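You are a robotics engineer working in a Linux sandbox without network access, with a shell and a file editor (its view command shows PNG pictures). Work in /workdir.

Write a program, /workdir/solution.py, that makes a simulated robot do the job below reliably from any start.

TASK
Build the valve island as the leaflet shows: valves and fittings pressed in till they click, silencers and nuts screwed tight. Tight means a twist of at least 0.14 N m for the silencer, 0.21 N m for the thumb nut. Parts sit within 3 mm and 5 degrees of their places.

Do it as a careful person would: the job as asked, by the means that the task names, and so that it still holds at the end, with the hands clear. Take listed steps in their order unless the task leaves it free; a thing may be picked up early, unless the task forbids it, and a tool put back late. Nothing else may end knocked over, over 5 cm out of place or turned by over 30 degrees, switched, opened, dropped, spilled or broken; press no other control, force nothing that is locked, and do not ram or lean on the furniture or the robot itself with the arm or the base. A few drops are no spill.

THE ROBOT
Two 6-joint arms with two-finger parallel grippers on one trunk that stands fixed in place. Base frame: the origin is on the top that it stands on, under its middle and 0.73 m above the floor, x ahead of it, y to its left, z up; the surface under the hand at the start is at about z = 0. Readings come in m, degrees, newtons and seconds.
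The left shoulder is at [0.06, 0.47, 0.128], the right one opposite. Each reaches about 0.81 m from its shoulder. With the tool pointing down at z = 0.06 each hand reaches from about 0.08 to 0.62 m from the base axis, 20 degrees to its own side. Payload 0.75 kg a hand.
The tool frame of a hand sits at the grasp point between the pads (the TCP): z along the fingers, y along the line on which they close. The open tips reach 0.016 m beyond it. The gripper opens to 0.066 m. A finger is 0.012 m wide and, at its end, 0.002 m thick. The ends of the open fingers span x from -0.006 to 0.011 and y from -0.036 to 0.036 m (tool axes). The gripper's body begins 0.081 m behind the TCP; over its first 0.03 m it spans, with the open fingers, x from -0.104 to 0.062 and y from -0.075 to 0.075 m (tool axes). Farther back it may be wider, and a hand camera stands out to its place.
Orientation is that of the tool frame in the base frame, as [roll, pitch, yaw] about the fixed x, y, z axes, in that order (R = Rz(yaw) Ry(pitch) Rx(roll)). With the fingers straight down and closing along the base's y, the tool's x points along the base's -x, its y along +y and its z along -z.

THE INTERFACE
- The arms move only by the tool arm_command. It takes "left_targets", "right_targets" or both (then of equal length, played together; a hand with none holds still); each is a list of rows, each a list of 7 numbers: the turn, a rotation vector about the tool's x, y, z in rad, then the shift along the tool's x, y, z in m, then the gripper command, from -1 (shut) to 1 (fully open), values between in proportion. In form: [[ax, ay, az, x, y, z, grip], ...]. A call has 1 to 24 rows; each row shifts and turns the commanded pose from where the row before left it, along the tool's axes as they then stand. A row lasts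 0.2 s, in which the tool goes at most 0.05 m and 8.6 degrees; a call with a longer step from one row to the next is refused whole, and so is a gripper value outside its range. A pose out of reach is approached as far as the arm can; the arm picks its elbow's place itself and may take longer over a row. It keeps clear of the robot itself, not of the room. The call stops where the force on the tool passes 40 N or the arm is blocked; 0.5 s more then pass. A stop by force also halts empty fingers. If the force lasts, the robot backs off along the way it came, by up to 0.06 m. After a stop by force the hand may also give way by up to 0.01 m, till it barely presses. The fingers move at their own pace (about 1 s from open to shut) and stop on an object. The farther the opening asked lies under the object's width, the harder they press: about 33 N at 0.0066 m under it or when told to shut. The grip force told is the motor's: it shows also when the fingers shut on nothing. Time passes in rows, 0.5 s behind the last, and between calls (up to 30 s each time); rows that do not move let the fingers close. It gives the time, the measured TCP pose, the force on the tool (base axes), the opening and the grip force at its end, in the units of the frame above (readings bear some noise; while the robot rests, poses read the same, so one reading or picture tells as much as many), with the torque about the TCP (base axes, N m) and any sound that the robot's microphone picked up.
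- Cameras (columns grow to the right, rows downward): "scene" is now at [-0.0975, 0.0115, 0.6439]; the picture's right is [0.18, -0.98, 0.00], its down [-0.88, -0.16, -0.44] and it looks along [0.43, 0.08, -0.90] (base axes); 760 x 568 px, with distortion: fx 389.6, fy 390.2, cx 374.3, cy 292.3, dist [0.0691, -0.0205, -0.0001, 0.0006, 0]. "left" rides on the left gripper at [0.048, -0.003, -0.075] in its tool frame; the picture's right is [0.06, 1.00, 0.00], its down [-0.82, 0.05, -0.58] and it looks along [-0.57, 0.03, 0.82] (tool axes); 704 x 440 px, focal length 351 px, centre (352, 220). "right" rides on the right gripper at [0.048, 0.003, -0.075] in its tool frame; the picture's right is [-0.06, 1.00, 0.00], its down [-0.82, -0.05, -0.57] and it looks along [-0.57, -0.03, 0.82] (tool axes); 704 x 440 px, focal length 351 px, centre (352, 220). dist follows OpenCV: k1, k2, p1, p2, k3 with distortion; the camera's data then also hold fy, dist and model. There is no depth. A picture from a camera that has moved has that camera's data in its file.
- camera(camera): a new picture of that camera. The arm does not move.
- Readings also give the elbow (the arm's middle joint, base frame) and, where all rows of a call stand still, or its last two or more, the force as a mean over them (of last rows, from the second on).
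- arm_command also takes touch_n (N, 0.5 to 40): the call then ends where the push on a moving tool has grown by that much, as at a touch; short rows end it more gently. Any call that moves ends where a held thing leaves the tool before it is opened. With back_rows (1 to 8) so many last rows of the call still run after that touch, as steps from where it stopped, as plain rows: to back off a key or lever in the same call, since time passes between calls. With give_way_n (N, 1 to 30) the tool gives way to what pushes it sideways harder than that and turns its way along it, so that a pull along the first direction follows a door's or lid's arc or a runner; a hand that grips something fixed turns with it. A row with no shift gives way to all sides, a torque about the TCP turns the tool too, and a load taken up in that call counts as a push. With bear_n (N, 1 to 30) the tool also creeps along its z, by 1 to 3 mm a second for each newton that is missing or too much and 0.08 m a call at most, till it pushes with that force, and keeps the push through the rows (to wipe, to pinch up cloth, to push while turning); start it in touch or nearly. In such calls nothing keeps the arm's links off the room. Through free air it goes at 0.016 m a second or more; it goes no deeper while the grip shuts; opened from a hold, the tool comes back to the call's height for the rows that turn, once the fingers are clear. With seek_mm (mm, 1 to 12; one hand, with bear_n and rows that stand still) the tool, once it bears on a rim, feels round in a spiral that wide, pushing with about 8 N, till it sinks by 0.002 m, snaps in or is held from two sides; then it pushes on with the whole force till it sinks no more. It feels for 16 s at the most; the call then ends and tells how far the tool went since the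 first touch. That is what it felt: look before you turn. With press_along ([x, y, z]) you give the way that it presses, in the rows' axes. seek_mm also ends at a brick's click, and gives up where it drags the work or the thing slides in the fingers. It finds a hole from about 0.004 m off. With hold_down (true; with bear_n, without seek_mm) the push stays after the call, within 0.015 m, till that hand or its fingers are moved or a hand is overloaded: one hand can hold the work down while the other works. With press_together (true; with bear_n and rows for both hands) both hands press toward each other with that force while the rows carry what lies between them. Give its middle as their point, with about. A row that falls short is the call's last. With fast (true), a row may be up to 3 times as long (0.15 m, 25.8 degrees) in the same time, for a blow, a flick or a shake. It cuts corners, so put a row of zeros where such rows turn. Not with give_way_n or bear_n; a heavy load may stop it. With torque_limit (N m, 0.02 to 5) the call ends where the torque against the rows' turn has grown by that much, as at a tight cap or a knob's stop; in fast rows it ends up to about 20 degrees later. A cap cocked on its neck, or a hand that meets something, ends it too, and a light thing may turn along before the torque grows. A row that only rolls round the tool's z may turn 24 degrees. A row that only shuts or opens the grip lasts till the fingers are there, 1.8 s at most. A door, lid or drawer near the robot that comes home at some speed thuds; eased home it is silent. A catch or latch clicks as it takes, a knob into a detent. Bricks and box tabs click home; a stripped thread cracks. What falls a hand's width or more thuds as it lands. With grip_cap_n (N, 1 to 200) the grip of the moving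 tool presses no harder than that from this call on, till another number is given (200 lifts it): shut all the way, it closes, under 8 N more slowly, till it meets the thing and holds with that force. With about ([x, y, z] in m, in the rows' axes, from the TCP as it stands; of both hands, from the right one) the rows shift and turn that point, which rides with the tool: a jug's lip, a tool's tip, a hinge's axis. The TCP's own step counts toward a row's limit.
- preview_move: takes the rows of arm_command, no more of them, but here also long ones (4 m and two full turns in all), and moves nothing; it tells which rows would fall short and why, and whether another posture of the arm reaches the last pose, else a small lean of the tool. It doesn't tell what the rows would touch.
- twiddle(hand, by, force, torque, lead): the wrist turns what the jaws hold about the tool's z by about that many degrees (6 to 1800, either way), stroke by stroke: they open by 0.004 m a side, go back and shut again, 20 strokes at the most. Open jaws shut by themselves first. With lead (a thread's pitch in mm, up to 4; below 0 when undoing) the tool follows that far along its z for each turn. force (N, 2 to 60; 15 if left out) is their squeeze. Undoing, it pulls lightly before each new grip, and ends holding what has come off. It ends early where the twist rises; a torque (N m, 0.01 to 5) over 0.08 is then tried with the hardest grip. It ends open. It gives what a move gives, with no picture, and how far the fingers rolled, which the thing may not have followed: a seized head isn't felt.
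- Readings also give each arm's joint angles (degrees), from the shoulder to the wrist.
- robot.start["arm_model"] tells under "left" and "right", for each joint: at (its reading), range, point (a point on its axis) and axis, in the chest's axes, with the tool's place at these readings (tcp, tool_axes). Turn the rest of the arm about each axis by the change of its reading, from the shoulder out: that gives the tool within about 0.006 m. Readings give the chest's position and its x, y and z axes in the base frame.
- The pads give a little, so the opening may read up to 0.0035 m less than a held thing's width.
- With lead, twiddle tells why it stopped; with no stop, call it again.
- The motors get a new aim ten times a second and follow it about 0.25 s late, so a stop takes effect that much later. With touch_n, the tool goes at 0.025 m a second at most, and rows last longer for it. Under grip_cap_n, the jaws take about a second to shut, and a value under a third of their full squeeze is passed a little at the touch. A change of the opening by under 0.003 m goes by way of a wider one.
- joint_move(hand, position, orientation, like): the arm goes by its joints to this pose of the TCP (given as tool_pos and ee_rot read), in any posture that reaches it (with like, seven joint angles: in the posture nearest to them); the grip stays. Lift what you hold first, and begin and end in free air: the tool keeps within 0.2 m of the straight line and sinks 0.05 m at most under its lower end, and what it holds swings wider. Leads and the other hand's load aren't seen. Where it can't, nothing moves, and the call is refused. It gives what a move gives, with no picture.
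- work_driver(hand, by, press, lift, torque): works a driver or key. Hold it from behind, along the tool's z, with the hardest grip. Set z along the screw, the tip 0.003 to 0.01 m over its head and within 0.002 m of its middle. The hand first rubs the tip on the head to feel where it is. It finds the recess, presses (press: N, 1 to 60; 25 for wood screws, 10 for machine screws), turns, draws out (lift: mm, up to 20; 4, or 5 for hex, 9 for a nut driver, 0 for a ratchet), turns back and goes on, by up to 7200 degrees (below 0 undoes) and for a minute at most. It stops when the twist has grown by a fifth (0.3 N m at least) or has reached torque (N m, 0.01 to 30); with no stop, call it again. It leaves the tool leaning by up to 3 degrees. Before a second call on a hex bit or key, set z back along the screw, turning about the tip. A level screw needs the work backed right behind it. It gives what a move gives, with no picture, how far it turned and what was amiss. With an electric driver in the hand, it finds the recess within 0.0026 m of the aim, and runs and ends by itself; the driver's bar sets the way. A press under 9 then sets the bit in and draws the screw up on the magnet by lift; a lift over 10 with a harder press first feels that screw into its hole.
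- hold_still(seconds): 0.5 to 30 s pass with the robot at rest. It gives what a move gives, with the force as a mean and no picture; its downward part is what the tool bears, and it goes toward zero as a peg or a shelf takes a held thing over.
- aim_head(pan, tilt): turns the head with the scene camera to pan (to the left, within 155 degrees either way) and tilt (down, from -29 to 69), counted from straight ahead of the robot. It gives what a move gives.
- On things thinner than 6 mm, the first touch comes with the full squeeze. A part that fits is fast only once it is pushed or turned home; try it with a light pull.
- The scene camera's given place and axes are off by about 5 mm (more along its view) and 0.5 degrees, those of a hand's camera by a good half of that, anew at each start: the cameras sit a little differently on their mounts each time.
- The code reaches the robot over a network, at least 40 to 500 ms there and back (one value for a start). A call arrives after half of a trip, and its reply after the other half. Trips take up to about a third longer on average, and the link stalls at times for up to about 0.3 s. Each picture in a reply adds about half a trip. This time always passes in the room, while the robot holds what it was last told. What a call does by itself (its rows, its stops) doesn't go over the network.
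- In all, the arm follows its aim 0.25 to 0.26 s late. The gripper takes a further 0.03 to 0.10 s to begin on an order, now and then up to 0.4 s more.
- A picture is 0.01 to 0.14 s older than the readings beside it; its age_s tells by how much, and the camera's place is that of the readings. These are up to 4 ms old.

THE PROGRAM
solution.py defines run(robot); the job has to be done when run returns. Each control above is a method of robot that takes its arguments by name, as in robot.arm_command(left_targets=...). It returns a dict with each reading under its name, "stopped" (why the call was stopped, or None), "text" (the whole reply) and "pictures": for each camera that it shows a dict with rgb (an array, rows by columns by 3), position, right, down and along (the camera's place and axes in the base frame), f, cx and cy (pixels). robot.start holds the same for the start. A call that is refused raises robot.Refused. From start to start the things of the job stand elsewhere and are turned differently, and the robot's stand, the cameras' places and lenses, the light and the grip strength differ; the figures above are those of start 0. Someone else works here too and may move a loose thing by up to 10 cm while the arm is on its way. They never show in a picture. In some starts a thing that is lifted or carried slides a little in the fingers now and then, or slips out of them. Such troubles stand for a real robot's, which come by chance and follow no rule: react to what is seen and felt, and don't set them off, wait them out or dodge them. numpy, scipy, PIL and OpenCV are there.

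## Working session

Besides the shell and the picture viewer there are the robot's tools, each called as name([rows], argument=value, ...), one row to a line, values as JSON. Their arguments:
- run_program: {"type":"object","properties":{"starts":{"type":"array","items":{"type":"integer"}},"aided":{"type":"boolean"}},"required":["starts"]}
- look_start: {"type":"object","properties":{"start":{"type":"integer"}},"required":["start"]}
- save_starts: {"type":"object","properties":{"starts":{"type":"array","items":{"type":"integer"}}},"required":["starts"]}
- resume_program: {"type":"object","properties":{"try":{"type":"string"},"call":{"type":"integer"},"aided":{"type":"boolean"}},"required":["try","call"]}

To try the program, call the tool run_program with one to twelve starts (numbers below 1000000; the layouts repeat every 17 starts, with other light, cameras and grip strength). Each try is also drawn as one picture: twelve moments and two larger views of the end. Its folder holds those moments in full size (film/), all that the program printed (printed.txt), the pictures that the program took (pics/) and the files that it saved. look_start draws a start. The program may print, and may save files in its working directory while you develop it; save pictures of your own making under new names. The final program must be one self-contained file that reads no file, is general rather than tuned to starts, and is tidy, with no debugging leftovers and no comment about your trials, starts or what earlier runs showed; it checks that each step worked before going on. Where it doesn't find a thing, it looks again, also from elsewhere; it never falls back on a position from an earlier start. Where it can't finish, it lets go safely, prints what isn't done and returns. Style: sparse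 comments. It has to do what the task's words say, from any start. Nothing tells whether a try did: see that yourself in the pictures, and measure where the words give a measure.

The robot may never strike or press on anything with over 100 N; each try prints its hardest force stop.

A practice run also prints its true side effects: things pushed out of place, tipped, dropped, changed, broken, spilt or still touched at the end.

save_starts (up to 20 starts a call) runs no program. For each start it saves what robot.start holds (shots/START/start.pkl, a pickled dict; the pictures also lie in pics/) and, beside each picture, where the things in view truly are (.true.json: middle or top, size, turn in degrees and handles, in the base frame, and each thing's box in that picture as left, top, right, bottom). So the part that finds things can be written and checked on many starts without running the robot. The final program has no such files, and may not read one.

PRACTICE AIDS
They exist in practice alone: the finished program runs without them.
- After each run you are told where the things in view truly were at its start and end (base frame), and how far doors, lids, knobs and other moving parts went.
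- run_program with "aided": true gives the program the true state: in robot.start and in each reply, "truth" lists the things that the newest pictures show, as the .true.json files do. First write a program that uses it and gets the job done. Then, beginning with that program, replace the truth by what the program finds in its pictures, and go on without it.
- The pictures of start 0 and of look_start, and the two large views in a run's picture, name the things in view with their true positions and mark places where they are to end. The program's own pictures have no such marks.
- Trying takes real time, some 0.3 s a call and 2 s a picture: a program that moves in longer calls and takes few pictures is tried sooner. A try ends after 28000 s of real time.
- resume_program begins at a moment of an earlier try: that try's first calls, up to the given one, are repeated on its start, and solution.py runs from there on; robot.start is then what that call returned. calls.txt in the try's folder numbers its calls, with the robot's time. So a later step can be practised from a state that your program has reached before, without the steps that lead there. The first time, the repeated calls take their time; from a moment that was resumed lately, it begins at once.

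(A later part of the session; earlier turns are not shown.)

```bash
cd /workdir && cat src/55_plan.py src/50_room.py src/40_world.py
```

```text
# Where to hold a part: point (mm), roll and yaw of the jaws, width, how far the fingertips may pass the point, and extra cost.
GRIPS = {'fitting': [((0, 0, 19), 0, 0, 15, (4, 2), 0)] + [((0, 0, 15.5), roll, 0, 31, (4.5,), 1) for roll in (-90, 90)],
         'silencer': [((0, 0, 31), 0, 0, 24, (9, 5), 0)] + [((0, 0, 25.5), roll, 0, 51, (6,), 1) for roll in (-90, 90)],
         'nut': [((0, 0, 21), 0, 0, 27.6, (10, 4), 0)] + [((0, 0, 13.5), roll, 0, 27, (7,), 1) for roll in (-90, 90)],
         'rail': [((x, 0, 17), 0, 0, 11.2, (7,), abs(x) / 15) for x in (0, -25, 25)],
         **dict.fromkeys(STATIONS, [((0, 0, 24), 0, yaw, 21.6 if yaw % 180 else 60, (9, 5), 0.3 * (yaw % 180 > 0)) for yaw in (0, 90, 180, 270)]
                         + [((0, 2, 24), roll, 0, 25.8, (7,), 1) for roll in (-90, 90)])}
# How far above its seat a part meets the manifold (m).
ENTRY = {'fitting': 0.011, 'silencer': 0.009, 'rail': 0.026, 'nut': 0.0205, **dict.fromkeys(STATIONS, 0.011)}
# Length of the thread (mm) and the twist to end at. A nut rubs on the rail before it is home, so it is given more to spare.
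THREADS = {'silencer': (5, 0.24), 'nut': (8, 0.41)}
PITCH = 1.25


class Grasp:
    def __init__(self, kind, T, point, width, spare=0.016, cost=0.0):
        self.kind, self.T, self.point, self.width, self.cost = kind, T, point, width, cost
        self.wide, self.loose = min(width + spare, 0.066), min(width + (0.014 if kind in THREADS else 0.008), 0.066)
        self.slant = np.degrees(np.arccos(np.clip(-T[2, 2], -1, 1)))

    def poses(self, W):
        spins = range(0, 360, 15) if self.kind in ROUND else (0, 180) if self.kind == 'rail' else (0,)
        return [W @ rigid(turn('z', spin)) @ self.T for spin in spins]


@lru_cache
def grasps(kind):
    found = []
    for point, roll, yaw, width, bites, cost in GRIPS[kind]:
        pitches = (0, 10, 20, 30) if kind == 'rail' else (0, 10, 20, 30, 40, 45, 50, 70, 90, 120, 135)
        if roll:
            pitches = (0,) if kind in ROUND else (70, 90, 110)
        point = np.array(point) * MM
        for pitch in sorted({*pitches, *np.negative(pitches)}, key=abs):
            T = rigid(turn('x', roll), point) @ pointing(np.zeros(3), yaw, pitch)
            ways = [(2 * (kind not in THREADS), bite, 16, 0.5 * k) for k, bite in enumerate(bites)]
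            if roll or abs(pitch) in (0, 70, 90):
                ways += [(x, bites[-1], 8, 2.5) for x in (-2, 2, 6)]
            found += [Grasp(kind, T @ rigid(None, [-x * MM, 0, (bite - 16) * MM]), point, width * MM, spare * MM, cost + more) for x, bite, spare, more in ways]
    return found


def above(arm, T, height, slanting=True):
    """The way to a pose: straight down at last, along the fingers before that."""
    back = slanting * max(height - 0.03, 0) * T[:3, 2] / T[2, 2] * [1, 1, 0]
    lifted = moved(T, back + [0, 0, height])
    return arm.leaned(lifted, (T if slanting else lifted)[:3, 3])


def strain(arm, T, gap, room, lift, give=0.0):
    """What it costs to put the hand there; infinite where it can't go."""
    if T[2, 2] > -0.6 or abs(T[2, 1]) > 0.35:
        return np.inf
    margin = arm.margin(T) + give / MM
    if margin > 0 and lift:
        margin = min(margin, arm.margin(raised(T, lift)) + give / MM)
    clear = room.clearance(T, gap) + give if margin > 0 else -1
    if clear < 0:
        return np.inf
    return 2 / (1 + margin / 1.5) + 3 / (1 + clear / (2 * MM)) + np.arccos(min(-T[2, 2], 1)) + 0.05 * abs(arm.solve(T)[5])


class Planner:
    def __init__(self, arms, fixed, island, things, failures, phantoms=()):
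        self.arms, self.fixed, self.island, self.things, self.failures, self.phantoms = arms, fixed, island, things, failures, phantoms
        self.memo = {}

    def room(self, without=None):
        if without not in self.memo:
            self.memo[without] = Room(self.fixed + [v for t in self.things + [self.island] if t is not without for v in t.solids()])
        return self.memo[without]

    def best(self, arm, grasp, poses, gap, part, lift=0.03):
        costs = [strain(arm, T, gap, self.room(part), lift) for T in poses]
        costs = [c + 1.5 * sum(side == arm.side and np.abs(F - T).max() < 0.3 and np.abs(F - T)[:, 3].max() < 0.015 for side, F in self.failures)
                 if c < np.inf else c for c, T in zip(costs, poses)]
        return costs

    def take(self, arm, grasp, part, W):
        poses = grasp.poses(W)
        costs = self.best(arm, grasp, poses, grasp.wide, part)
        return min(costs) + grasp.cost, poses[np.argmin(costs)]

    def give(self, arm, grasp, part, seat):
        """Cost, tool pose at the seat and, for a screw, the degrees that one stroke can turn it."""
        if grasp.slant > 35:
            return np.inf, None, 0
        poses = grasp.poses(self.island.T @ rigid(None, np.array(seat) * MM))
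        costs = np.array(self.best(arm, grasp, poses, grasp.loose, part, ENTRY[grasp.kind] + 0.008))
        strokes = np.zeros(len(poses))
        if grasp.kind in THREADS:
            rolls = [arm.solve(T)[5] if c < 2.6 + np.radians(grasp.slant) else np.nan for T, c in zip(poses, costs)]
            for k in range(len(poses)):
                while strokes[k] < 300 and 0 < rolls[k - int(strokes[k] / 15) - 1] - rolls[k - int(strokes[k] / 15)] < 1:
                    strokes[k] += 15
            costs = np.where(strokes >= 45, 0.3 * costs + 150 / (strokes + 1) + grasp.slant / 12, np.inf)
        else:
            mouth = np.array([seat]) * MM + [0, 0, ENTRY[grasp.kind] + MM]
            for k in np.flatnonzero(costs < costs.min() + 0.5):
                eye = (inv(self.island.T) @ raised(poses[k], 0.03) @ arm.lens)[:3, 3]
                costs[k] += 0.5 * self.island.shape.hides(eye, mouth)[0]
            costs += grasp.slant / 25 + 2 * (grasp.slant > 25)
        k = np.argmin(costs)
        return costs[k], poses[k], strokes[k]

    def sweep(self, arm, part, way):
        """How far the hand can turn round a screw from where it is: clockwise (1) or back (-1)."""
        T, pivot, roll = arm.pose(), apply(arm.pose() @ arm.G, np.zeros(3)), arm.q[5] - 0.1 * way
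        for degrees in range(15, 316, 15):
            P = about(pivot, turn('z', -degrees * way)) @ T
            if strain(arm, P, arm.gap, self.room(part), 0, MM) == np.inf or (arm.solve(P)[5] - roll) * way < 0:
                break
            roll = arm.solve(P)[5]
        return degrees - 15

    def gives(self, part, seat):
        key = part.kind, seat
        if key not in self.memo:
            found = [(self.give(arm, g, part, seat)[0], arm, g) for arm in self.arms for g in grasps(part.kind)]
            self.memo[key] = sorted((f for f in found if f[0] < np.inf), key=lambda f: f[0] + f[2].cost)
        return self.memo[key]

    def direct(self, part, W, seats, most=None):
        """The cheapest way from W into one of the seats: cost, arm, grasp, tool pose at W, seat."""
        best = np.inf, None, None, None, None
        for seat in seats:
            for cost, arm, grasp in self.gives(part, seat)[:most]:
                if cost + grasp.cost + 0.3 > best[0]:
                    break
                more, T = self.take(arm, grasp, part, W)
                if cost + more < best[0]:
                    best = cost + more, arm, grasp, T, seat
        return best

    def spots(self, part, arms):
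        """Free places on the table, those that these arms reach well first."""
        grid = np.array([(x, y, 0.0) for x in np.arange(0.08, 0.5, 0.02) for y in np.arange(-0.38, 0.39, 0.02)])
        free = self.room(part).distances(grid) - (0.02 if part.kind in ROUND else 0.03)
        for phantom in self.phantoms:
            free = np.minimum(free, np.linalg.norm(grid - phantom.middle(), axis=1) - 0.08)
        cost = sum(np.abs(np.linalg.norm((grid - arm.chain.base)[:, :2], axis=1) - 0.38) ** 2 for arm in arms) - free
        chosen = []
        for k in np.argsort(cost):
            if free[k] > 0.01 and len(chosen) < 9 and all(np.linalg.norm(grid[k] - c) > 0.045 for c in chosen):
                chosen.append(grid[k])
        return chosen

    def onward(self, part, W, seats):
        """Roughly what it costs to go on from there."""
        if W[2, 2] > 0.9:
            return min(self.direct(part, W, seats[:1], 3)[0], 20) if seats else 0
        righting = [g for g in grasps(part.kind) if 38 < g.slant - (80 if W[2, 2] < -0.5 else 0) < 56 and g.cost < 0.4]
        return 20 - 10 * W[2, 2] + min([20] + [self.take(arm, g, part, W)[0] for arm in self.arms for g in righting])

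    def set_down(self, arm, grasp, part, seats):
        """The best place to leave the part for a new grip: cost and tool pose."""
        takers = {arm} | {next(iter(self.gives(part, seat)), (0, arm))[1] for seat in seats[:1]}
        best = np.inf, None
        for rest in RESTS[part.kind]:
            poses = grasp.poses(resting(part.kind, rest, 0))
            P = min(poses, key=lambda T: T[2, 2] + abs(T[2, 1]))
            if P[2, 2] > -0.6 or best[0] < 20 * (rest != (0, 0)):
                continue
            for spot in self.spots(part, takers):
                for yaw in range(0, 360, 30):
                    T = rigid(turn('z', yaw), spot) @ P
                    W = T @ inv(grasp.T)
                    cost = self.best(arm, grasp, [T], grasp.wide, part)[0]
                    if cost < best[0]:
                        free = self.room(part).distances(apply(W, np.vstack([part.shape.p[::20], part.shape.points[::3]]))).min()
                        cost += 0.02 / free if free > 0.012 else np.inf
                    if cost < best[0]:
                        key = part, np.round(W[:3, 2:] if part.kind in ROUND else W, 3).tobytes()
                        if key not in self.memo:
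                            self.memo[key] = self.onward(part, W, seats)
                        cost += self.memo[key]
                    if cost < best[0]:
                        best = cost, T
        return best

    def by_table(self, part, seats):
        best = np.inf, None, None, None, None
        for low, high in ((0, 56), (56, 100), (100, 180)):
            for arm in self.arms:
                takes = [(*self.take(arm, g, part, part.T), g) for g in grasps(part.kind) if low <= g.slant < high]
                for cost, T, grasp in sorted(takes, key=lambda t: t[0])[:5]:
                    if cost + 3 + 20 * (low > 0) < best[0]:
                        cost += 1.5 + self.set_down(arm, grasp, part, seats)[0]
                        if cost < best[0]:
                            best = cost, arm, grasp, T, None
        return best

    def clear_way(self, part):
        """A move that takes away a loose neighbour which keeps the fingers from the part."""
        gaps = [(np.linalg.norm(t.middle() - part.middle()), t) for t in self.things if t is not part and t.kind in GRIPS]
        for gap, other in sorted(gaps, key=lambda g: g[0]):
            without = Planner(self.arms, self.fixed, self.island, [t for t in self.things if t is not other], self.failures)
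            if gap < 0.13 and any(without.take(arm, g, part, part.T)[0] < np.inf for arm in self.arms for g in grasps(part.kind)):
                move = self.by_table(other, [])
                if move[0] < np.inf:
                    return *move, other
        return np.inf, None, None, None, None, None

    def next_move(self, todo):
        """Part, arm, grasp, tool pose and seat; no seat where the part has to be set down first."""
        with open('plans.pkl', 'ab') as f: pickle.dump(([a.error for a in self.arms], self.fixed, self.island.T, [(t.kind, t.T, t.trust) for t in self.things], self.failures, todo), f)  # dbg
        parts = [(t, [seat for kind, seat in todo if kind == t.kind]) for t in self.things if any(kind == t.kind for kind, _ in todo)]
        moves = [(*self.direct(part, part.T, seats), part) for part, seats in parts]
        if min((m[0] for m in moves), default=0) > 5:
            moves += [(*self.by_table(part, seats), part) for part, seats in parts]
        if min((m[0] for m in moves), default=0) == np.inf:
            moves += [self.clear_way(part) for part, _ in parts]
        cost, arm, grasp, T, seat, part = min(moves, key=lambda m: m[0], default=[np.inf] + [None] * 5)
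        log('plan %.1f' % cost, part and part.kind, arm and arm.side, grasp and (round(grasp.width / MM), round(grasp.slant), grasp.cost), seat)  # dbg
        return (part, arm, grasp, T, seat) if cost < np.inf else None


def fixtures(arms):
    """The mast and the arms' feet."""
    solids = [lathe([(52, 0), (52, 15)]), block(-36, 36, -36, 36, 0, 70)]
    solids += [lathe([(23, z - 50), (23, z)], -0.33 * (z - 70)) for z in range(100, 451, 50)]
    for arm in arms:
        x, y = arm.chain.base[:2] / MM
        solids += [lathe([(112, 0), (112, 22)], x, y), lathe([(72, 0), (72, 165)], x, y), block(x - 210, x, y - 65, y + 65, 0, 70)]
    return solids


@lru_cache
def hand(gap):
    """Points on the hand in its own frame, and the room that each should be given."""
    pts = []
    for h in (0, 5, 11, 18, 26, 35, 45, 56, 68, 82):
        for x in np.linspace(max(-5 - 0.33 * h, -30), min(10 + 0.12 * h, 18), 3 + h // 25):
            pts += [(x, side * min(gap / 2 + y, 75), 16 - h) for y in np.linspace(0.1 * h, 2 + 0.45 * h, 2 + h // 25) for side in (-1, 1)]
    pts += [(x, y, -81) for x in range(-40, 30, 23) for y in range(-75, 76, 25)]
    pts += [(x, y, z) for x, z in ((48, -70), (62, -81), (62, -110), (-70, -85), (-104, -92), (-130, -120), (-130, -155)) for y in (-32, 0, 32)]
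    pts += [(x, y, z) for x, y in ((-45, -45), (-45, 45), (45, -45), (45, 45), (0, -75), (0, 75)) for z in (-115, -160, -210)]
    pts = np.array(pts) * MM
    return pts, 0.03 * (16 * MM - pts[:, 2])


class Room:
    """What stands on the table, as upright boxes and cylinders."""

    def __init__(self, solids):
        rows = []
        for v in solids:
            (x, y), (w, h), angle = cv2.minAreaRect(np.float32(v[:, :2]))
            r = min(w, h) / 2 if len(v) > 30 and abs(w - h) < 0.3 * MM else 0
            rows.append((x, y, np.cos(np.radians(angle)), np.sin(np.radians(angle)), w / 2 - r, h / 2 - r, r, v[:, 2].max()))
        self.rows = np.array(rows)

    def distances(self, pts, far=0.06):
        x, y, _, _, w, h, r, top = self.rows.T
        low, high = pts.min(0), pts.max(0)
        near = (np.hypot(np.clip(x, low[0], high[0]) - x, np.clip(y, low[1], high[1]) - y) < np.hypot(w, h) + r + far) & (top > low[2] - far)
        x, y, c, s, w, h, r, top = self.rows[near].T
        dx, dy, up = pts[:, :1] - x, pts[:, 1:2] - y, pts[:, 2:] - top
        flat = corner(np.abs(dx * c + dy * s) - w, np.abs(dy * c - dx * s) - h) - r
        return corner(flat, up).min(1, initial=far)

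    def clearance(self, T, gap):
        pts, pad = hand(round(gap / MM))
        pts = apply(T, pts)
        return min((np.minimum(self.distances(pts[k], 0.03), pts[k, 2] + 3 * MM) - pad[k]).min() for k in (pad < 1.5 * MM, pad >= 1.5 * MM))


def corner(a, b):
    return np.where((a > 0) & (b > 0), np.sqrt(a * a + b * b), np.maximum(a, b))


class Thing:
    """Its trust is 0 if it was seen from the head, 1 if from a hand, and 2 while that hand has stayed by it."""

    def __init__(self, kind, T):
        self.kind, self.T, self.shape = kind, T, SHAPES[kind]
        self.slot = self.seat = None
        self.trust = self.tries = self.turned = self.forced = 0

    def middle(self):
        return apply(self.T, (self.shape.points.min(0) + self.shape.points.max(0)) / 2)

    def same(self, other):
        return self.kind == other.kind and np.linalg.norm((self.middle() - other.middle())[:2]) < 0.022

    def solids(self):
        return [apply(self.T, v) for v in self.shape.corners]


def slid(T, d):
    return rigid(turn('z', np.degrees(d[2])) @ T[:3, :3], T[:3, 3] + [d[0], d[1], 0])


def joined(parts):
    solids = [(c, apply(T, v)) for shape, T in parts for c, v in zip(shape.colours, shape.corners)]
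    holes = [(*(apply(T, np.array(h[:3]) * MM) / MM), h[3]) for shape, T in parts for h in shape.holes]
    return Shape(solids, holes, 2 * MM)


class Tracker:
    """One Kalman filter over the cameras' errors and the places of things on the table."""
    FLOOR = np.diag([0.004] * 3 + [0.6 * MM] * 3) ** 2

    def __init__(self):
        self.P = np.zeros((0, 0))
        self.members = []

    def add(self, member, doubt):
        if member not in self.members:
            member.slot = len(self.P) + np.arange(len(doubt))
            self.P = np.pad(self.P, (0, len(doubt)))
            self.members.append(member)
        self.P[member.slot, :] = self.P[:, member.slot] = 0
        self.loosen(member, doubt)

    def loosen(self, member, doubt):
        self.P[member.slot, member.slot] += np.square(doubt)

    def expect(self, camera, thing, d):
        return inv(camera.eye(camera.error + d[:-3])) @ slid(thing.T, d[-3:])

    def slope(self, camera, thing, d):
        T = self.expect(camera, thing, d)
        return T, np.array([untwist(inv(T) @ self.expect(camera, thing, d + e)) for e in 1e-4 * np.eye(len(d))]).T / 1e-4

    def prior(self, camera, thing):
        idx = np.r_[camera.slot, thing.slot]
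        T, J = self.slope(camera, thing, np.zeros(len(idx)))
        return T, np.linalg.inv(J @ self.P[np.ix_(idx, idx)] @ J.T + self.FLOOR)

    def update(self, camera, thing, T, H):
        idx = np.r_[camera.slot, thing.slot]
        gained = H - self.prior(camera, thing)[1]
        step = np.zeros(len(self.P))
        for _ in range(3):
            now, J = self.slope(camera, thing, step[idx])
            PJ = self.P[:, idx] @ J.T
            info = np.linalg.inv(J @ PJ[idx] + self.FLOOR)
            step = PJ @ info @ (untwist(inv(now) @ T) + J @ step[idx])
        self.P = self.P - PJ @ (info - info @ np.linalg.inv(info + gained) @ info) @ PJ.T
        self.P = (self.P + self.P.T) / 2
        for member in self.members:
            if isinstance(member, Thing):
                member.T = slid(member.T, step[member.slot])
            else:
                member.error = member.error + step[member.slot]


def locate(view, shape, prior, blocked):
    """The best fit within what the prior allows: pose, score and information."""
    T0, info = prior
    spread = np.sqrt(np.linalg.eigvalsh(np.linalg.inv(info)[3:, 3:])[-1])
    distance = np.linalg.norm(apply(T0, shape.points.mean(0)))
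    radius = np.clip(3 * spread / distance * view.f[0], 8, 130)
    spin = np.degrees(np.sqrt(np.linalg.inv(info)[2, 2])) if np.ptp(shape.points[:, :2], axis=0).max() > 0.04 else 0
    spins = np.arange(-min(spin // 1.2, 4), min(spin // 1.2, 4) + 1) * 2.5
    scales = (0.92, 0.96, 1, 1.04, 1.08) if radius > 40 else (1,)
    best = T0, 0.0, info
    for T in [T0] + search(view, shape, T0, radius, blocked, spins, scales, 5 if radius > 20 else 2):
        T, score, H = fit(view, shape, T, prior, blocked, (6, 3, 2))
        miss = untwist(inv(T0) @ T)
        score -= 0.004 * miss @ info @ miss
        if score > best[1]:
            best = T, score, H
    return best


def in_jaws(view, shape, last, first, lens, blocked):
    """Fits a held part, which may have slid or swivelled between the pads since it was first taken."""
    pads = np.array([0, 0, 0.01])

    def prior(T, doubt):
        G = lens @ T
        A = np.kron(np.eye(2), G[:3, :3].T)
        A[3:, :3] = np.cross(apply(inv(G), pads), G[:3, :3]).T
        return T, np.linalg.inv(A @ np.diag(np.square(doubt)) @ A.T)

    def evidence(found):
        miss = untwist(inv(first) @ found[0])
        shown = min(outline(view, shape, found[0], blocked)[3].sum() / size, 1.1)
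        return (found[1] - 0.3) * shown - 0.012 * miss @ wide[1] @ miss + 0.04 * (found is steady)

    size = max(outline(view, shape, first, blocked)[3].sum(), 10)
    steady, kept = (fit(view, shape, T, prior(T, [0.012, 0.03, 0.012, 1.5 * MM, 0.6 * MM, 1.5 * MM]), blocked, (5, 3, 2)) for T in (last, first))
    poses = [inv(lens) @ rigid(None, [0, 0, dz * MM]) @ about(pads, turn('y', a)) @ lens @ first for a in range(-20, 21, 4) for dz in (-4, 0, 4, 8, 12)]
    wide = prior(first, [0.015, 0.15, 0.015, 4 * MM, 0.7 * MM, 7 * MM])
    slipped = [fit(view, shape, shifted(view, P, mid, mid + shift), wide, blocked, (4, 3, 2)) for P, mid, shift in slide(view, shape, poses, 22, blocked)[:6]]
    return max([steady, kept] + slipped, key=evidence)[:2]
```

```bash
cd /workdir && cat dev/ctx.py; ls runs/034_start122; for s in 122 131 134; do echo "=== $s"; grep -n -E "^(SETBACK|DONE|plan|INJ|DROP)" runs/034_start$s/out.txt 2>/dev/null | tail -22 | cut -c1-150; done
```

```text
import sys,glob
# ctx.py RUN pattern nth before after
d=glob.glob('/workdir/runs/*_start'+sys.argv[1]) if '_' not in sys.argv[1] else glob.glob('/workdir/runs/'+sys.argv[1].replace('_','_start'))
L=open(sorted(d)[-1]+'/out.txt').read().split('\n'); idx=[i for i,l in enumerate(L) if sys.argv[2] in l]; i=idx[int(sys.argv[3])]
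skip=sys.argv[6].split(',') if len(sys.argv)>6 else []
print('==',sys.argv[1],i)
for l in L[max(0,i-int(sys.argv[4])):i+int(sys.argv[5])+1]:
    if not any(l.strip().startswith(s) for s in skip): print(l.strip().replace('manifold','M').replace('-0.0','0').replace(' 0.0',' 0')[:150])
calls.pkl
calls.txt
d001_manifold.jpg
d002_scan.jpg
d003_manifold.jpg
d004_manifold.jpg
d005_manifold.jpg
d006_lift.jpg
d007_lift.jpg
d008_lift.jpg
d009_lift.jpg
d010_held.jpg
d011_held.jpg
d012_manifold.jpg
d013_held.jpg
d014_manifold.jpg
d015_held.jpg
d016_manifold.jpg
d017_held.jpg
d018_manifold.jpg
d019_held.jpg
d020_manifold.jpg
d021_manifold.jpg
d022_scan.jpg
d023_belt.jpg
d024_belt.jpg
d025_belt.jpg
d026_belt.jpg
d027_held.jpg
d028_manifold.jpg
d029_scan.jpg
d030_kick.jpg
d031_kick.jpg
d032_kick.jpg
d033_kick.jpg
d034_held.jpg
d035_held.jpg
d036_manifold.jpg
d037_held.jpg
d038_manifold.jpg
d039_held.jpg
d040_manifold.jpg
d041_held.jpg
d042_manifold.jpg
d043_manifold.jpg
d044_scan.jpg
d045_tape.jpg
d046_tape.jpg
d047_tape.jpg
d048_held.jpg
d049_manifold.jpg
d050_scan.jpg
d051_tape.jpg
d052_tape.jpg
d053_tape.jpg
d054_held.jpg
d055_held.jpg
d056_manifold.jpg
d057_scan.jpg
d058_tape.jpg
d059_tape.jpg
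d060_tape.jpg
d061_held.jpg
d062_held.jpg
d063_manifold.jpg
d064_held.jpg
d065_manifold.jpg
d066_held.jpg
d067_manifold.jpg
d068_held.jpg
d069_manifold.jpg
d070_held.jpg
d071_manifold.jpg
d072_held.jpg
d073_manifold.jpg
d074_held.jpg
d075_manifold.jpg
d076_held.jpg
d077_manifold.jpg
d078_scan.jpg
d079_tape.jpg
d080_tape.jpg
d081_tape.jpg
d082_held.jpg
d083_held.jpg
d084_manifold.jpg
d085_held.jpg
d086_manifold.jpg
d087_held.jpg
d088_manifold.jpg
d089_held.jpg
d090_manifold.jpg
d091_held.jpg
d092_manifold.jpg
d093_manifold.jpg
d094_scan.jpg
d095_scan.jpg
d096_scan.jpg
d097_scan.jpg
d098_scan.jpg
d099_scan.jpg
d100_scan.jpg
d101_manifold.jpg
d102_scan.jpg
d103_scan.jpg
d104_scan.jpg
d105_scan.jpg
d106_scan.jpg
d107_scan.jpg
d108_scan.jpg
d109_manifold.jpg
d110_scan.jpg
d111_scan.jpg
d112_scan.jpg
d113_scan.jpg
d114_scan.jpg
d115_scan.jpg
d116_scan.jpg
d117_manifold.jpg
d118_scan.jpg
d119_scan.jpg
d120_scan.jpg
d121_scan.jpg
d122_scan.jpg
d123_scan.jpg
d124_scan.jpg
d125_manifold.jpg
d126_scan.jpg
d127_scan.jpg
d128_scan.jpg
d129_scan.jpg
d130_scan.jpg
d131_scan.jpg
d132_scan.jpg
d133_manifold.jpg
d134_scan.jpg
d135_scan.jpg
d136_scan.jpg
d137_scan.jpg
d138_scan.jpg
d139_scan.jpg
d140_scan.jpg
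d141_manifold.jpg
d142_scan.jpg
d143_scan.jpg
d144_scan.jpg
d145_scan.jpg
d146_scan.jpg
d147_scan.jpg
d148_scan.jpg
d149_manifold.jpg
d150_scan.jpg
d151_scan.jpg
d152_scan.jpg
d153_scan.jpg
d154_scan.jpg
d155_scan.jpg
d156_scan.jpg
d157_manifold.jpg
d158_scan.jpg
d159_scan.jpg
d160_scan.jpg
d161_scan.jpg
d162_scan.jpg
d163_scan.jpg
d164_scan.jpg
d165_manifold.jpg
d166_scan.jpg
d167_scan.jpg
d168_scan.jpg
d169_scan.jpg
d170_scan.jpg
d171_scan.jpg
d172_scan.jpg
d173_manifold.jpg
d174_scan.jpg
d175_scan.jpg
d176_scan.jpg
d177_scan.jpg
d178_scan.jpg
d179_scan.jpg
d180_scan.jpg
d181_manifold.jpg
d182_scan.jpg
d183_scan.jpg
d184_scan.jpg
d185_scan.jpg
d186_scan.jpg
d187_scan.jpg
d188_scan.jpg
d189_manifold.jpg
d190_scan.jpg
d191_scan.jpg
d192_scan.jpg
d193_scan.jpg
d194_scan.jpg
d195_scan.jpg
d196_scan.jpg
d197_manifold.jpg
d198_scan.jpg
d199_scan.jpg
d200_scan.jpg
d201_scan.jpg
d202_scan.jpg
d203_scan.jpg
d204_scan.jpg
d205_manifold.jpg
d206_scan.jpg
d207_scan.jpg
d208_scan.jpg
d209_scan.jpg
d210_scan.jpg
d211_scan.jpg
d212_scan.jpg
d213_manifold.jpg
d214_scan.jpg
d215_scan.jpg
d216_scan.jpg
d217_scan.jpg
d218_scan.jpg
d219_scan.jpg
d220_scan.jpg
d221_manifold.jpg
d222_scan.jpg
d223_scan.jpg
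d224_scan.jpg
d225_scan.jpg
d226_scan.jpg
d227_scan.jpg
d228_scan.jpg
d229_manifold.jpg
d230_scan.jpg
d231_scan.jpg
d232_scan.jpg
d233_scan.jpg
d234_scan.jpg
d235_scan.jpg
d236_scan.jpg
d237_manifold.jpg
d238_scan.jpg
d239_scan.jpg
d240_scan.jpg
d241_scan.jpg
d242_scan.jpg
d243_scan.jpg
d244_scan.jpg
d245_manifold.jpg
d246_scan.jpg
d247_scan.jpg
d248_scan.jpg
d249_scan.jpg
d250_scan.jpg
d251_scan.jpg
d252_scan.jpg
film
film.png
out.txt
pics
plans.pkl
printed.txt
solution.py
=== 122
303:plan inf belt None None None
310:SETBACK no belt can be taken 
313:plan inf belt None None None
320:SETBACK no belt can be taken 
323:plan inf belt None None None
330:SETBACK no belt can be taken 
333:plan inf belt None None None
340:SETBACK no belt can be taken 
343:plan inf belt None None None
350:SETBACK no belt can be taken 
353:plan inf belt None None None
360:SETBACK no belt can be taken 
363:plan inf belt None None None
370:SETBACK no belt can be taken 
373:plan inf belt None None None
380:SETBACK no belt can be taken 
383:plan inf belt None None None
390:SETBACK no belt can be taken 
393:plan inf belt None None None
400:SETBACK no belt can be taken 
403:plan inf belt None None None
410:SETBACK no belt can be taken 
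=== 131
608:plan 4.3 rail left (11, 0, 1.6666666666666667) (0, 30, 50)
611:SETBACK the rail is not as it was seen 
615:plan inf None None None None
622:SETBACK no rail can be taken 
626:plan 5.9 rail left (11, 0, 2.5) (0, 30, 50)
629:SETBACK the rail is not as it was seen 
633:plan inf None None None None
640:SETBACK no rail can be taken 
644:plan inf rail None None None
651:SETBACK no rail can be taken 
655:plan inf rail None None None
662:SETBACK no rail can be taken 
666:plan 4.4 rail right (11, 0, 1.6666666666666667) (0, 30, 50)
669:SETBACK the rail is not as it was seen 
673:plan 3.5 rail right (11, 10, 0.0) (0, 30, 50)
676:SETBACK there is no room for the fingers beside the rail 
680:plan inf rail None None None
687:SETBACK no rail can be taken 
691:plan inf rail None None None
698:SETBACK no rail can be taken 
702:plan inf rail None None None
709:SETBACK no rail can be taken 
=== 134
643:plan 1.2 nut left (28, 0, 0.0) (-88, 30, 55.5)
646:SETBACK the nut is not as it was seen 
649:plan 1.2 nut left (28, 0, 0.0) (-88, 30, 55.5)
652:SETBACK the nut is not as it was seen 
655:plan 1.2 nut left (28, 0, 0.0) (-88, 30, 55.5)
658:SETBACK the nut is not as it was seen 
661:plan inf None None None None
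668:SETBACK no nut can be taken 
671:plan 2.7 nut left (28, 0, 0.0) (-88, 30, 55.5)
674:SETBACK the nut is not as it was seen 
677:plan inf None None None None
684:SETBACK no nut can be taken 
687:plan 2.8 nut left (28, 0, 0.0) (-88, 30, 55.5)
690:SETBACK the nut is not as it was seen 
693:plan 1.2 nut left (28, 0, 0.0) (-88, 30, 55.5)
696:SETBACK the nut is not as it was seen 
699:plan 1.3 nut left (28, 0, 0.0) (-88, 30, 55.5)
702:SETBACK the nut is not as it was seen 
705:plan 25.3 nut left (27, 90, 1.0) None
708:SETBACK the nut is not as it was seen 
711:plan 1.5 nut left (28, 0, 0.0) (-88, 30, 55.5)
714:SETBACK the nut is not as it was seen 
```

```bash
cd /workdir && for s in 122 131 134 129; do echo "=== $s"; grep -n -i -E "inject|drop" runs/034_start$s/out.txt | cut -c1-120; done; python dev/ctx.py 122 "no belt" 0 100 0 "see,miss,rel" | head -70; cat dev/inj.py
```

```text
=== 122
57:INJECT belt [0.41 0.04 0.09]
58:SETBACK injected drop 
103:INJECT tape [0.16 0.31 0.08]
104:SETBACK injected drop 
=== 131
133:INJECT belt [ 0.19 -0.04  0.08]
134:SETBACK injected drop 
533:INJECT rail [ 0.17 -0.06  0.09]
534:SETBACK injected drop 
=== 134
480:INJECT nut [0.35 0.19 0.09]
481:SETBACK injected drop 
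=== 129
244:INJECT fitting [ 0.26 -0.07  0.1 ]
245:SETBACK injected drop 
== 122 219
table 0 -0.5 0 2.2 -0.3 4.3 [1.  1.4 6.9]
scan #57 13 of 13
plan 2.6 tape left (60, 10, 0.5) (48, 14.2, 13)
overlap 0.95
held #61 0.69 1.0 0.6 0.1 -0.4 0.4 0 gap 59.2
give 1.6 (48, 14.2, 13) slant 11
held #62 0.62 0.2 0.1 0.1 0 0 0.1 gap 59.2
held #64 0.49 -0.1 -0.2 -0.2 -0.1 0 0.1 gap 59.2
wider 0.44 0.45
held #66 0.43 -0.5 -8.9 -0.3 -2.6 -0.4 5.4 gap 59.2
wider 0.35 0.35
held #68 0.50 -0.2 5.4 0.3 -2.5 -0.1 1.4 gap 59.2
wider 0.34 0.35
held #70 0.46 0.1 1.8 0.2 1.4 0.2 -2.6 gap 59.2
wider 0.39 0.40
held #72 0.46 0.4 -0.7 -0.1 3.7 0.4 -4.7 gap 59.2
wider 0.37 0.38
down 0.1 -0.3 0 0.8 1.1 9.0 [ 0.6 -1.4  3.3]
feel 0.2 -0.3 0 0.8 1.0 8.9 [ 4.1 -5.7  8. ]
feel 0.2 0 -0.2 -0.8 0.3 9.0 [ 0.  -0.8  7.3]
feel 0.2 0.1 0 -1.1 0.5 9.1 [-1.5  3.3  8.5]
feel 0.1 0.3 -0.1 -1.2 0.4 8.9 [ 3.6 -3.5 11. ]
held #74 0.42 -0.3 -9.6 0 -5.1 -0.4 8.4 gap 59.2
wider 0.33 0.33
in 0.4 -9.2 -0.1 11.2 1.1 1.3
give inf (48, 14.2, 13) slant 1
set down 0 0 -90.0 140.0 100.0 0
held #76 0.67 0.5 12.5 0.1 2.5 0.4 -9.2 gap 59.2
sink 2.0 0.2 [ 1.  -0.6  1.7]
sink 4.0 0.3 [ 0.1 -0.9  2.2]
sink 6.0 -0.6 [-0.2 -0.9  2.1]
sink 8.0 1.1 [0.4 0.6 7.4]
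sink 10.0 3.3 [-0.6  3.2 11.2]
table -0.1 -0.5 0.2 0.2 -0.4 1.5 [-0.5  5.2 12.8]
scan #78 13 of 13
plan 2.6 tape left (60, 10, 0.5) (48, 14.2, 13)
overlap 0.95
held #82 0.66 0.6 0.8 0.1 -0.2 0.3 0.5 gap 59.2
give 1.6 (48, 14.2, 13) slant 11
held #83 0.64 0.1 -4.0 -0.1 1.9 0.1 5.3 gap 59.2
held #85 0.55 0.1 -0.1 -0.1 0 0 0.1 gap 59.2
wider 0.49 0.49
held #87 0.46 -0.2 0.5 0 -0.3 0 0.2 gap 59.2
wider 0.38 0.38
held #89 0.48 -0.1 0.4 0.2 -0.1 0 0.1 gap 59.2
wider 0.38 0.38
down -0.2 0.1 0.1 -0.7 -1.5 9.0 [ 8.4 -9.   0.7]
feel -0.3 0 -0.3 0.2 -2.7 8.0 [-2.4  2.4  0.9]
feel -0.1 0 -0.2 0.4 -1.5 5.8 [ 3.8 -3.9  5.4]
held #91 0.36 0.1 -0.3 0.1 0.6 -0.1 -0.4 gap 59.2
wider 0.34 0.34
in -0.3 -0.2 -0.1 -0.3 -0.8 5.8
press 6 0.1 0.1 -0.4 0.1 -1.5 4.6 [-6.9  6.   5.8] False
press 10 0 0.2 -0.4 0 -1.5 3.2 [ 0.7 -0.6 12.1] False
press 14 0.1 0.3 -0.5 0.1 -1.6 2.3 [ 2.  -3.5 14.6] False
press 18 0.1 0.5 -0.6 0.3 -1.6 -1.0 [-3.4  3.3 17.1] True
DONE tape (48, 14.2, 13) real 691 sim 590.5
scan #94 12 of 12
plan inf belt None None None
scan #95 4 of 12 belt lies
scan #96 6 of 12
scan #97 7 of 12 nut lies
scan #98 6 of 12 nut lies
scan #99 7 of 12 fitting lies
scan #100 6 of 12
SETBACK no belt can be taken


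import random
_follow, _pick, _survey = Arm.follow, Job.pick, Job.survey
RNG, PLAN, SEEN = random.Random(), {'n': None, 'p': 0, 'left': 4}, []


def follow(self, path, step=0.028, **options):
    if self.load and not self.load.seat and PLAN['n'] is not None:
        PLAN['n'] -= 1
        if PLAN['n'] < 0:
            PLAN['n'] = None; PLAN['left'] -= 1
            _follow(self, path[:max(1, int(len(path) * RNG.uniform(.3, 1.05)))], step)
            log('INJECT', self.load.kind, (self.pose() @ self.G)[:3, 3])
            self.jaws(0.066); self.play([self.aim] * 3); SEEN.append(self.load.kind); self.load = None; self.jaws(0.03)
            raise Setback('injected drop')
    return _follow(self, path, step, **options)


def pick(self, arm, part, grasp, T):
    PLAN['n'] = RNG.choice([0, 1, 2, 2, 3, 4]) if RNG.random() < PLAN['p'] and PLAN['left'] > 0 and part.T[2, 2] > .9 else None
    return _pick(self, arm, part, grasp, T)


def survey(self, parts=True):
    if SEEN:
        SEEN.pop(); r = self.head.robot.camera(camera='scene')
        log('  TRUTH', *['%s %s t%d y%d' % (t['name'], np.round(t['centre'], 3), t['tilt'], t['yaw']) for t in r.get('truth') or [] if t['tilt'] > 8 and t['name'] != 'leaflet'])
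    return _survey(self, parts)


Arm.follow, Job.pick, Job.survey = follow, pick, survey
_run = run


def run(robot):
    RNG.seed(int(robot.start['pictures']['scene']['rgb'].sum()))
    PLAN['p'] = RNG.choice(RATES)
    log('RATE', PLAN['p'])
    _run(robot)


RATES = [.15, .25]
```

```bash
cd /workdir && cat src/35_arm.py
```

```text
class Setback(Exception):
    """A step didn't work out: look again and plan anew."""


def about(pivot, R):
    return rigid(R, pivot - R @ pivot)


def pointing(p, yaw=0.0, pitch=0.0):
    """Tool pose with the fingers down; a positive pitch lowers the camera's side."""
    return rigid(turn('z', yaw) @ turn('y', 180 - pitch), p)


def moved(T, d):
    return rigid(T[:3, :3], T[:3, 3] + d)


def raised(T, dz):
    return moved(T, [0, 0, dz])


def between(A, B, s):
    spin = rotvec(A[:3, :3].T @ B[:3, :3])
    return rigid(A[:3, :3] @ Rot.from_rotvec(spin * s).as_matrix(), A[:3, 3] + (B - A)[:3, 3] * s)


def eased(n):
    s = np.arange(1, n + 1) / n
    return (s + s * s * (3 - 2 * s)) / 2


class Arm:
    """Works in true poses: what the motors read, corrected by a learnt offset and sag of each joint."""
    STICK = np.radians([0.27, 0.55, 0.5, 0.13, 0.15, 0.22])
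    STIFF = np.array([109, 255, 215, 49, 68, 50])
    DOUBT = np.radians([2] * 6 + [1.5, 2, 3])
    LOW, HIGH = np.array([-125, -95, 40, -150, 22, -165]), np.array([125, 67, 149, 150, 120, 165])

    def __init__(self, robot, side):
        self.robot, self.side = robot, side
        self.chain = Chain(robot.start['arm_model'][side], np.array(robot.start['chest position']))
        self.error = np.zeros(9)
        self.grip = 1.0
        self.heard = ''
        self.note(robot.start)
        self.aim, self.looked = self.q.copy(), self.q
        self.load = self.G = self.taken = self.grasp = None
        self.drag = [0.07]
        self.mount = inv(self.chain.forward(self.q)) @ View(robot.start['pictures'][side]).read
        self.lens = self.mount

    def note(self, reply):
        self.reply = reply
        R = Rot.from_euler('xyz', reply[self.side + '_ee_rot'], degrees=True).as_matrix()
        self.q = self.chain.refine(rigid(R, reply[self.side + '_tool_pos']), self.chain.angles(reply[self.side + '_joint angles']))
        self.gap = reply[self.side + '_finger_gap']
        self.force = np.array(reply[self.side + '_wrist_force'])  # dbg
        self.heard += reply['text'].lower()
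        return reply

    def slack(self, q, error=None):
        e = self.error if error is None else error
        T, points, axes = self.chain.frames(q)
        lever = T[:3, 3] - points
        load = lever[:, 0] * axes[:, 1] - lever[:, 1] * axes[:, 0]
        return e[:6] + load * np.array([0, e[6], e[7], e[8], e[8], 0])

    def pose(self, error=None):
        return self.chain.forward(self.q + self.slack(self.q, error))

    def eye(self, error=None):
        return self.pose(error) @ self.lens

    def actual(self):
        """The grasp as it now is; G is the held part's pose in the tool's frame."""
        return Grasp(self.load.kind, inv(self.G), self.grasp.point, self.grasp.width)

    def bulk(self, T):
        tips = np.vstack(fingers(self.gap))
        return apply(T, np.vstack([tips, apply(self.G, self.load.shape.p[::15])]) if self.load else tips)

    def lowest(self, T):
        return self.bulk(T)[:, 2].min()

    def solve(self, T):
        q = self.chain.inverse(T)
        return None if q is None else q - self.slack(q - self.error[:6])

    def margin(self, T):
        """How many degrees the joints have to spare at this pose."""
        q = self.solve(T)
        return -99 if q is None else min((np.degrees(q) - self.LOW).min(), (self.HIGH - np.degrees(q)).min())

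    def leaned(self, T, pivot):
        """The pose, leant about the pivot as far as it takes to reach it."""
        out = T[:3, 3] - self.chain.base
        axis = unit(np.cross(out, [0, 0, 1])) * np.sign(np.hypot(*out[:2]) - 0.35)
        for angle in np.radians(np.arange(0, 50, 1.5)):
            leant = about(pivot, Rot.from_rotvec(axis * angle).as_matrix()) @ T
            q = self.solve(leant)
            if q is not None and self.LOW[2] - 2 < np.degrees(q[2]) < self.HIGH[2] + 1:
                return leant
        raise Setback('a pose is out of reach')

    def play(self, aims, **options):
        rows, last = [], self.aim
        q0 = self.q.copy()  # dbg
        for q in aims:
            step = untwist(inv(self.chain.forward(last)) @ self.chain.forward(q))
            most = 0.41 if np.array_equal(q[:5], last[:5]) else 0.14
            n = int(max(np.linalg.norm(step[:3]) / most, np.linalg.norm(step[3:]) / 0.047)) + 1
            poses = [self.chain.forward(p) for p in np.linspace(last, q, n + 1)]
            rows += [[*untwist(inv(a) @ b), self.grip] for a, b in zip(poses, poses[1:])]
            last = q
        for part in np.array_split(rows, (len(rows) + 23) // 24):
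            try:
                self.note(self.robot.arm_command(**{self.side + '_targets': part.tolist()}, **options))
            except self.robot.Refused as why:
                raise Setback(f'a move was refused: {why}')
            with open('calls.pkl', 'ab') as f: pickle.dump((self.side, q0, self.aim.copy(), np.array(aims), self.q.copy(), self.force, self.reply[self.side + '_torque'], self.reply['stopped'], len(rows), self.grip, traceback.extract_stack()[-2].name), f)  # dbg
            if self.reply['stopped']:
                log('STOP', self.reply['stopped'])  # dbg
                self.aim = self.q.copy()
                return False
        self.aim = np.array(last)
        return True

    def track(self, path, **options):
        """Follows joint angles, each aim led by the joint's friction."""
        lead, last, aims = self.aim - self.q, self.q, []
        driven = np.zeros(6, bool)
        for q in path:
            going = np.abs(q - last) > 3e-4
            lead = np.where(going, np.sign(q - last) * self.STICK, lead)
            last = np.where(going, q, last)
            driven |= going
            aims.append(last + lead)
        done = self.play(aims, **options)
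        if done:
            self.aim = self.q + np.where(driven, lead, np.clip(self.aim - self.q, -self.STICK, self.STICK))
        return done

    def nudge(self, T, gain=0.7):
        miss = self.joints([T])[0] - self.q
        going = np.abs(miss) > np.radians([0.035, 0.06, 0.06, 0.07, 0.07, 0.15])
        lead = np.where(going, np.sign(miss) * self.STICK, self.aim - self.q)
        start = self.q + np.where(going, 0.6 * lead + 0.4 * (self.aim - self.q), lead)
        end = self.q + lead + gain * miss * going
        if self.play([start + s * (end - start) for s in np.linspace(0, 1, 5)]):
            self.aim = self.q + np.clip(self.aim - self.q, -1.1 * self.STICK, 1.1 * self.STICK)

    def settle(self, T, within=0.5 * MM, tries=6):
        for _ in range(tries):
            now = self.pose()
            miss, spin = T[:3, 3] - now[:3, 3], np.linalg.norm(rotvec(now[:3, :3].T @ T[:3, :3]))
            if np.linalg.norm(miss[:2]) < within and abs(miss[2]) < 3 * within and spin < 16 * within:
                return True
            self.nudge(T)
        return False

    def follow(self, path, step=0.028, **options):
        path = np.vstack([self.q, path])
        poses = [self.chain.forward(q) for q in path]
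        moves = np.array([untwist(inv(a) @ b) for a, b in zip(poses, poses[1:])])
        rows = np.r_[0, np.cumsum(np.maximum(np.linalg.norm(moves[:, :3], axis=1) / 0.1, np.linalg.norm(moves[:, 3:], axis=1) / step) + 1e-9)]
        at = eased(int(rows[-1]) + 3) * rows[-1]
        return self.track(np.array([np.interp(at, rows, joint) for joint in path.T]).T, **options)

    def joints(self, poses):
        path = [self.solve(T) for T in poses]
        if any(q is None for q in path):
            raise Setback('a pose is out of reach')
        path = np.unwrap(np.vstack([self.q, path]), axis=0)[1:]
        if (np.abs(path) > np.radians(174.5)).any():
            raise Setback('the wrist is at its stop')
        return path

    def through(self, poses, step=0.02):
        if not self.follow(self.joints(poses), step):
            raise Setback('the arm was stopped: ' + self.reply['stopped'])

    def line(self, T, step=0.02):
        self.through([between(self.pose(), T, s) for s in np.linspace(0.2, 1, 5)], step)

    def relax(self):
        self.play([self.aim + s * (self.q - self.aim) for s in (0.4, 0.8, 1)])

    def touch_down(self, most):
        """Sinks till the tool stays behind its aim."""
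        self.line(raised(self.pose(), -4 * MM), 0.002)
        T, lead = self.pose(), self.aim - self.joints([self.pose()])[0]
        for depth in np.arange(2 * MM, most, 2 * MM):
            if not self.play([self.joints([raised(T, -depth)])[0] + lead] * 2) or self.pose()[2, 3] - T[2, 3] + depth > 3.5 * MM:
                break
            log('  sink %.1f %.1f' % (depth / MM, (self.pose()[2, 3] - T[2, 3] + depth) / MM), self.force)  # dbg

    def wind(self, pivot, degrees, lead=0.0):
        """Turns the hand clockwise about the upright through the pivot, sinking by the lead in each turn."""
        T = self.pose()
        if T[2, 2] < -0.999 and np.linalg.norm((pivot - T[:3, 3])[:2]) < 3 * MM:
            steps = np.linspace(0, np.radians(degrees), int(abs(degrees) / 23) + 2)[1:]
            done = self.track([self.q + [0, 0, 0, 0, 0, a] for a in steps])
        else:
            steps = np.linspace(0, degrees, int(abs(degrees) / 7) + 2)[1:]
            done = self.track(self.joints([raised(about(pivot, turn('z', -a)) @ T, -lead * a / 360) for a in steps]))
        if not done:
            raise Setback('the arm was stopped: ' + self.reply['stopped'])

    def twist(self):
        """The torque against turning clockwise, the wrist's friction included."""
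        return self.reply[self.side + '_torque'][2]

    def push(self, force, goal=None, sway=0.0):
        """Bears down with this force, in line with the goal, and may feel round in a spiral meanwhile."""
        q = self.q if goal is None else self.joints([raised(goal, (self.pose() - goal)[2, 3])])[0]
        J = self.chain.jacobian(q)
        torque = -force * J[5]
        end = q + torque / self.STIFF + self.STICK * np.tanh(torque / 0.3)
        aims = list(self.aim + eased(6)[:, None] * (end - self.aim))
        if sway:
            s = np.linspace(0, 1, 22)[:, None]
            ring = sway * np.sin(np.pi * s) * np.hstack([np.cos(13 * s), np.sin(13 * s)]) @ np.linalg.pinv(J)[:, 3:5].T
            aims += [*(q + ring + torque / self.STIFF + self.STICK * np.tanh(np.gradient(ring, axis=0) / 3e-4)), end, end]
        return self.play(aims)

    def jaws(self, gap, **options):
        self.grip = np.clip(gap / 0.033 - 1, -1, 1)
        self.play([self.aim], **options)

    def look(self):
        reply = self.robot.camera(camera=self.side)
        self.heard += reply['text'].lower()
        view = View(reply['pictures'][self.side])
        self.q = self.chain.refine(view.read @ inv(self.mount), self.q)
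        return view

    def shade(self, view):
        g = self.gap / 2 / MM
        knuckles = [block(-24, 15, s * (g + 7), s * (g + 75), -55, -25) for s in (-1, 1)]
        blades = [np.vstack([f, 1.6 * f[4:] - 0.6 * f[[1, 2, 0, 3]]]) for f in fingers(self.gap)]
        return cv2.dilate(masked(view, self.lens, knuckles + blades), np.ones((7, 7)))

    def find_fingers(self, view):
        """The fingertips in the picture tell where the camera sits on the hand."""
        shape = Shape([('black', f) for f in fingers(self.gap)])
        shape.weight *= (shape.p[:, 2] > -18 * MM) * np.where(shape.p[:, 2] > 15.9 * MM, 4, 1)
        shape.crease[:] = False
        T0 = inv(self.mount)
        prior = T0, np.diag([1 / 0.004 ** 2] * 3 + [1 / 0.004 ** 2] * 3)
        starts = search(view, shape, T0, 50, scales=(0.93, 0.965, 1, 1.035, 1.07), keep=5)
        T, score, _ = max((fit(view, shape, T, prior) for T in starts), key=lambda found: found[1])
        if score > 0.5:
            self.lens = inv(T)
        return score


class Head:
    DOUBT = np.array([0.01] * 3 + [0.005, 0.005, 0.008])

    def __init__(self, robot):
        self.robot, self.error = robot, np.zeros(6)
        robot.aim_head(pan=0, tilt=62)

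    def look(self):
        view = View(self.robot.camera(camera='scene')['pictures']['scene'])
        self.read = view.read
        return view

    def eye(self, error=None):
        return self.read @ twist(self.error if error is None else error)
```

```bash
cd /workdir && python dev/ctx.py 123 "INJECT" 0 0 400 "miss,rel,held,down,feel,press,in ,wider,sink,cal,give,see #" | cut -c1-130 | head -120
```

```text
== 123 155
INJECT lift [0.36 01 0.1 ]
SETBACK injected drop
TRUTH lift valve [0.28 02 01] t90 y-168 tube fitting [0.23 01 01] t90 y-80
scan #73 12 of 12 lift lies
plan 9.9 lift left (60, 50, 0.5) None
overlap 0.97
set down 0 0 -150.0 80.0 -120.0 0
table -0.2 -0.3 0.4 -0.2 1.1 -0.3 [-0.2  2.1  4.4]
scan #80 11 of 12
plan 2.8 lift right (60, 10, 0.5) (-16, 14.2, 13)
overlap 0.95
INJECT lift [0.4  0.   09]
SETBACK injected drop
TRUTH lift valve [0.4  02 04] t90 y-173 tube fitting [0.23 01 01] t90 y-80
scan #86 11 of 12 lift lies
plan 28.1 lift right (60, 120, 0.5) None
overlap 0.73
set down 127.3 0 127.3 100.0 -160.0 10.8
table 0 0.2 0.2 2.0 0.1 1.3 [-2.6 -3.1 16.3]
scan #93 11 of 12 lift lies
plan 8.2 lift right (60, 50, 0.5) None
overlap 0.97
set down 0 0 -30.0 80.0 -100.0 0
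table 0.1 0.7 -0.3 -2.4 0.9 2.6 [ 0.4 -3.2 10.1]
scan #100 11 of 12
plan 2.8 lift right (60, 10, 0.5) (-16, 14.2, 13)
overlap 0.95
DONE lift (-16, 14.2, 13) real 713 sim 694.8
scan #124 10 of 11
plan 1.6 fitting right (15, 0, 0) (48, -36, 13)
overlap 0.95
INJECT fitting [ 0.44 -0.14  0.1 ]
SETBACK injected drop
TRUTH tube fitting [0.23 01 01] t90 y-80 tube fitting [ 0.43 -0.13  01] t90 y-114
scan #131 9 of 11
plan 1.8 fitting right (15, 0, 0) (48, -36, 13)
overlap 0.95
DONE fitting (48, -36, 13) real 841 sim 804.7
scan #146 8 of 10
plan 1.9 fitting left (15, 0, 0) (-48, -36, 13)
scan #148 5 of 10
SETBACK the fitting is not as it was seen
scan #150 10 of 10
plan 2.0 fitting right (15, 0, 0) (16, -36, 13)
scan #152 5 of 10 nut lies
SETBACK the fitting is not as it was seen
scan #154 8 of 10
plan 2.0 fitting right (15, 0, 0) (16, -36, 13)
overlap 0.94
DONE fitting (16, -36, 13) real 1030 sim 944.9
scan #170 7 of 9
plan 2.0 fitting left (15, 0, 0) (-48, -36, 13)
scan #172 1 of 9
SETBACK the fitting is not as it was seen
scan #174 7 of 9
plan 2.3 fitting left (15, 0, 0) (-48, -36, 13)
scan #176 2 of 9
SETBACK the fitting is not as it was seen
scan #178 7 of 9
plan inf None None None None
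scan #179 2 of 9 fitting lies
scan #180 5 of 9 fitting lies
scan #181 1 of 9
scan #182 4 of 9 fitting lies
scan #183 5 of 9 fitting lies fitting lies
scan #184 5 of 9
SETBACK no fitting can be taken
scan #186 7 of 9
plan 1.8 fitting left (15, 0, 0) (-48, -36, 13)
scan #188 7 of 9 silencer lies nut lies
SETBACK the fitting is not as it was seen
scan #190 9 of 9
plan 2.0 fitting left (15, 0, 0) (-48, -36, 13)
scan #192 4 of 9 nut lies
SETBACK the fitting is not as it was seen
scan #194 7 of 9
plan 2.0 fitting left (15, 0, 0) (-48, -36, 13)
scan #196 3 of 9
SETBACK the fitting is not as it was seen
scan #198 7 of 9
plan 2.0 fitting left (15, 0, 0) (-48, -36, 13)
scan #200 4 of 9 nut lies
SETBACK the fitting is not as it was seen
scan #202 7 of 9
plan inf None None None None
scan #203 2 of 9
scan #204 4 of 9
scan #205 4 of 9 fitting lies
scan #206 2 of 9
scan #207 4 of 9 silencer lies fitting lies
scan #208 7 of 9 silencer lies fitting lies
SETBACK no fitting can be taken
scan #210 7 of 9
plan 1.8 fitting left (15, 0, 0) (-48, -36, 13)
scan #212 6 of 9 nut lies
SETBACK the fitting is not as it was seen
scan #214 7 of 9
plan 2.0 fitting left (15, 0, 0) (-48, -36, 13)
scan #216 3 of 9
SETBACK the fitting is not as it was seen
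scan #218 7 of 9
plan 2.0 fitting left (15, 0, 0) (-48, -36, 13)
scan #220 5 of 9 silencer lies nut lies fitting lies
SETBACK the fitting is not as it was seen
scan #222 9 of 9
plan 2.3 fitting left (15, 0, 0) (-48, -36, 13)
scan #224 1 of 9
SETBACK the fitting is not as it was seen
scan #226 7 of 9 rail lies
plan 6.1 fitting left (15, 20, 0) (-48, -36, 13)
scan #228 2 of 9
SETBACK the fitting is not as it was seen
scan #230 7 of 9
plan 2.0 fitting left (15, 0, 0) (-48, -36, 13)
scan #232 3 of 9 fitting lies
SETBACK the fitting is not as it was seen
scan #234 7 of 9
plan 26.6 fitting right (31, 90, 1.0) None
scan #236 3 of 9 fitting lies
```

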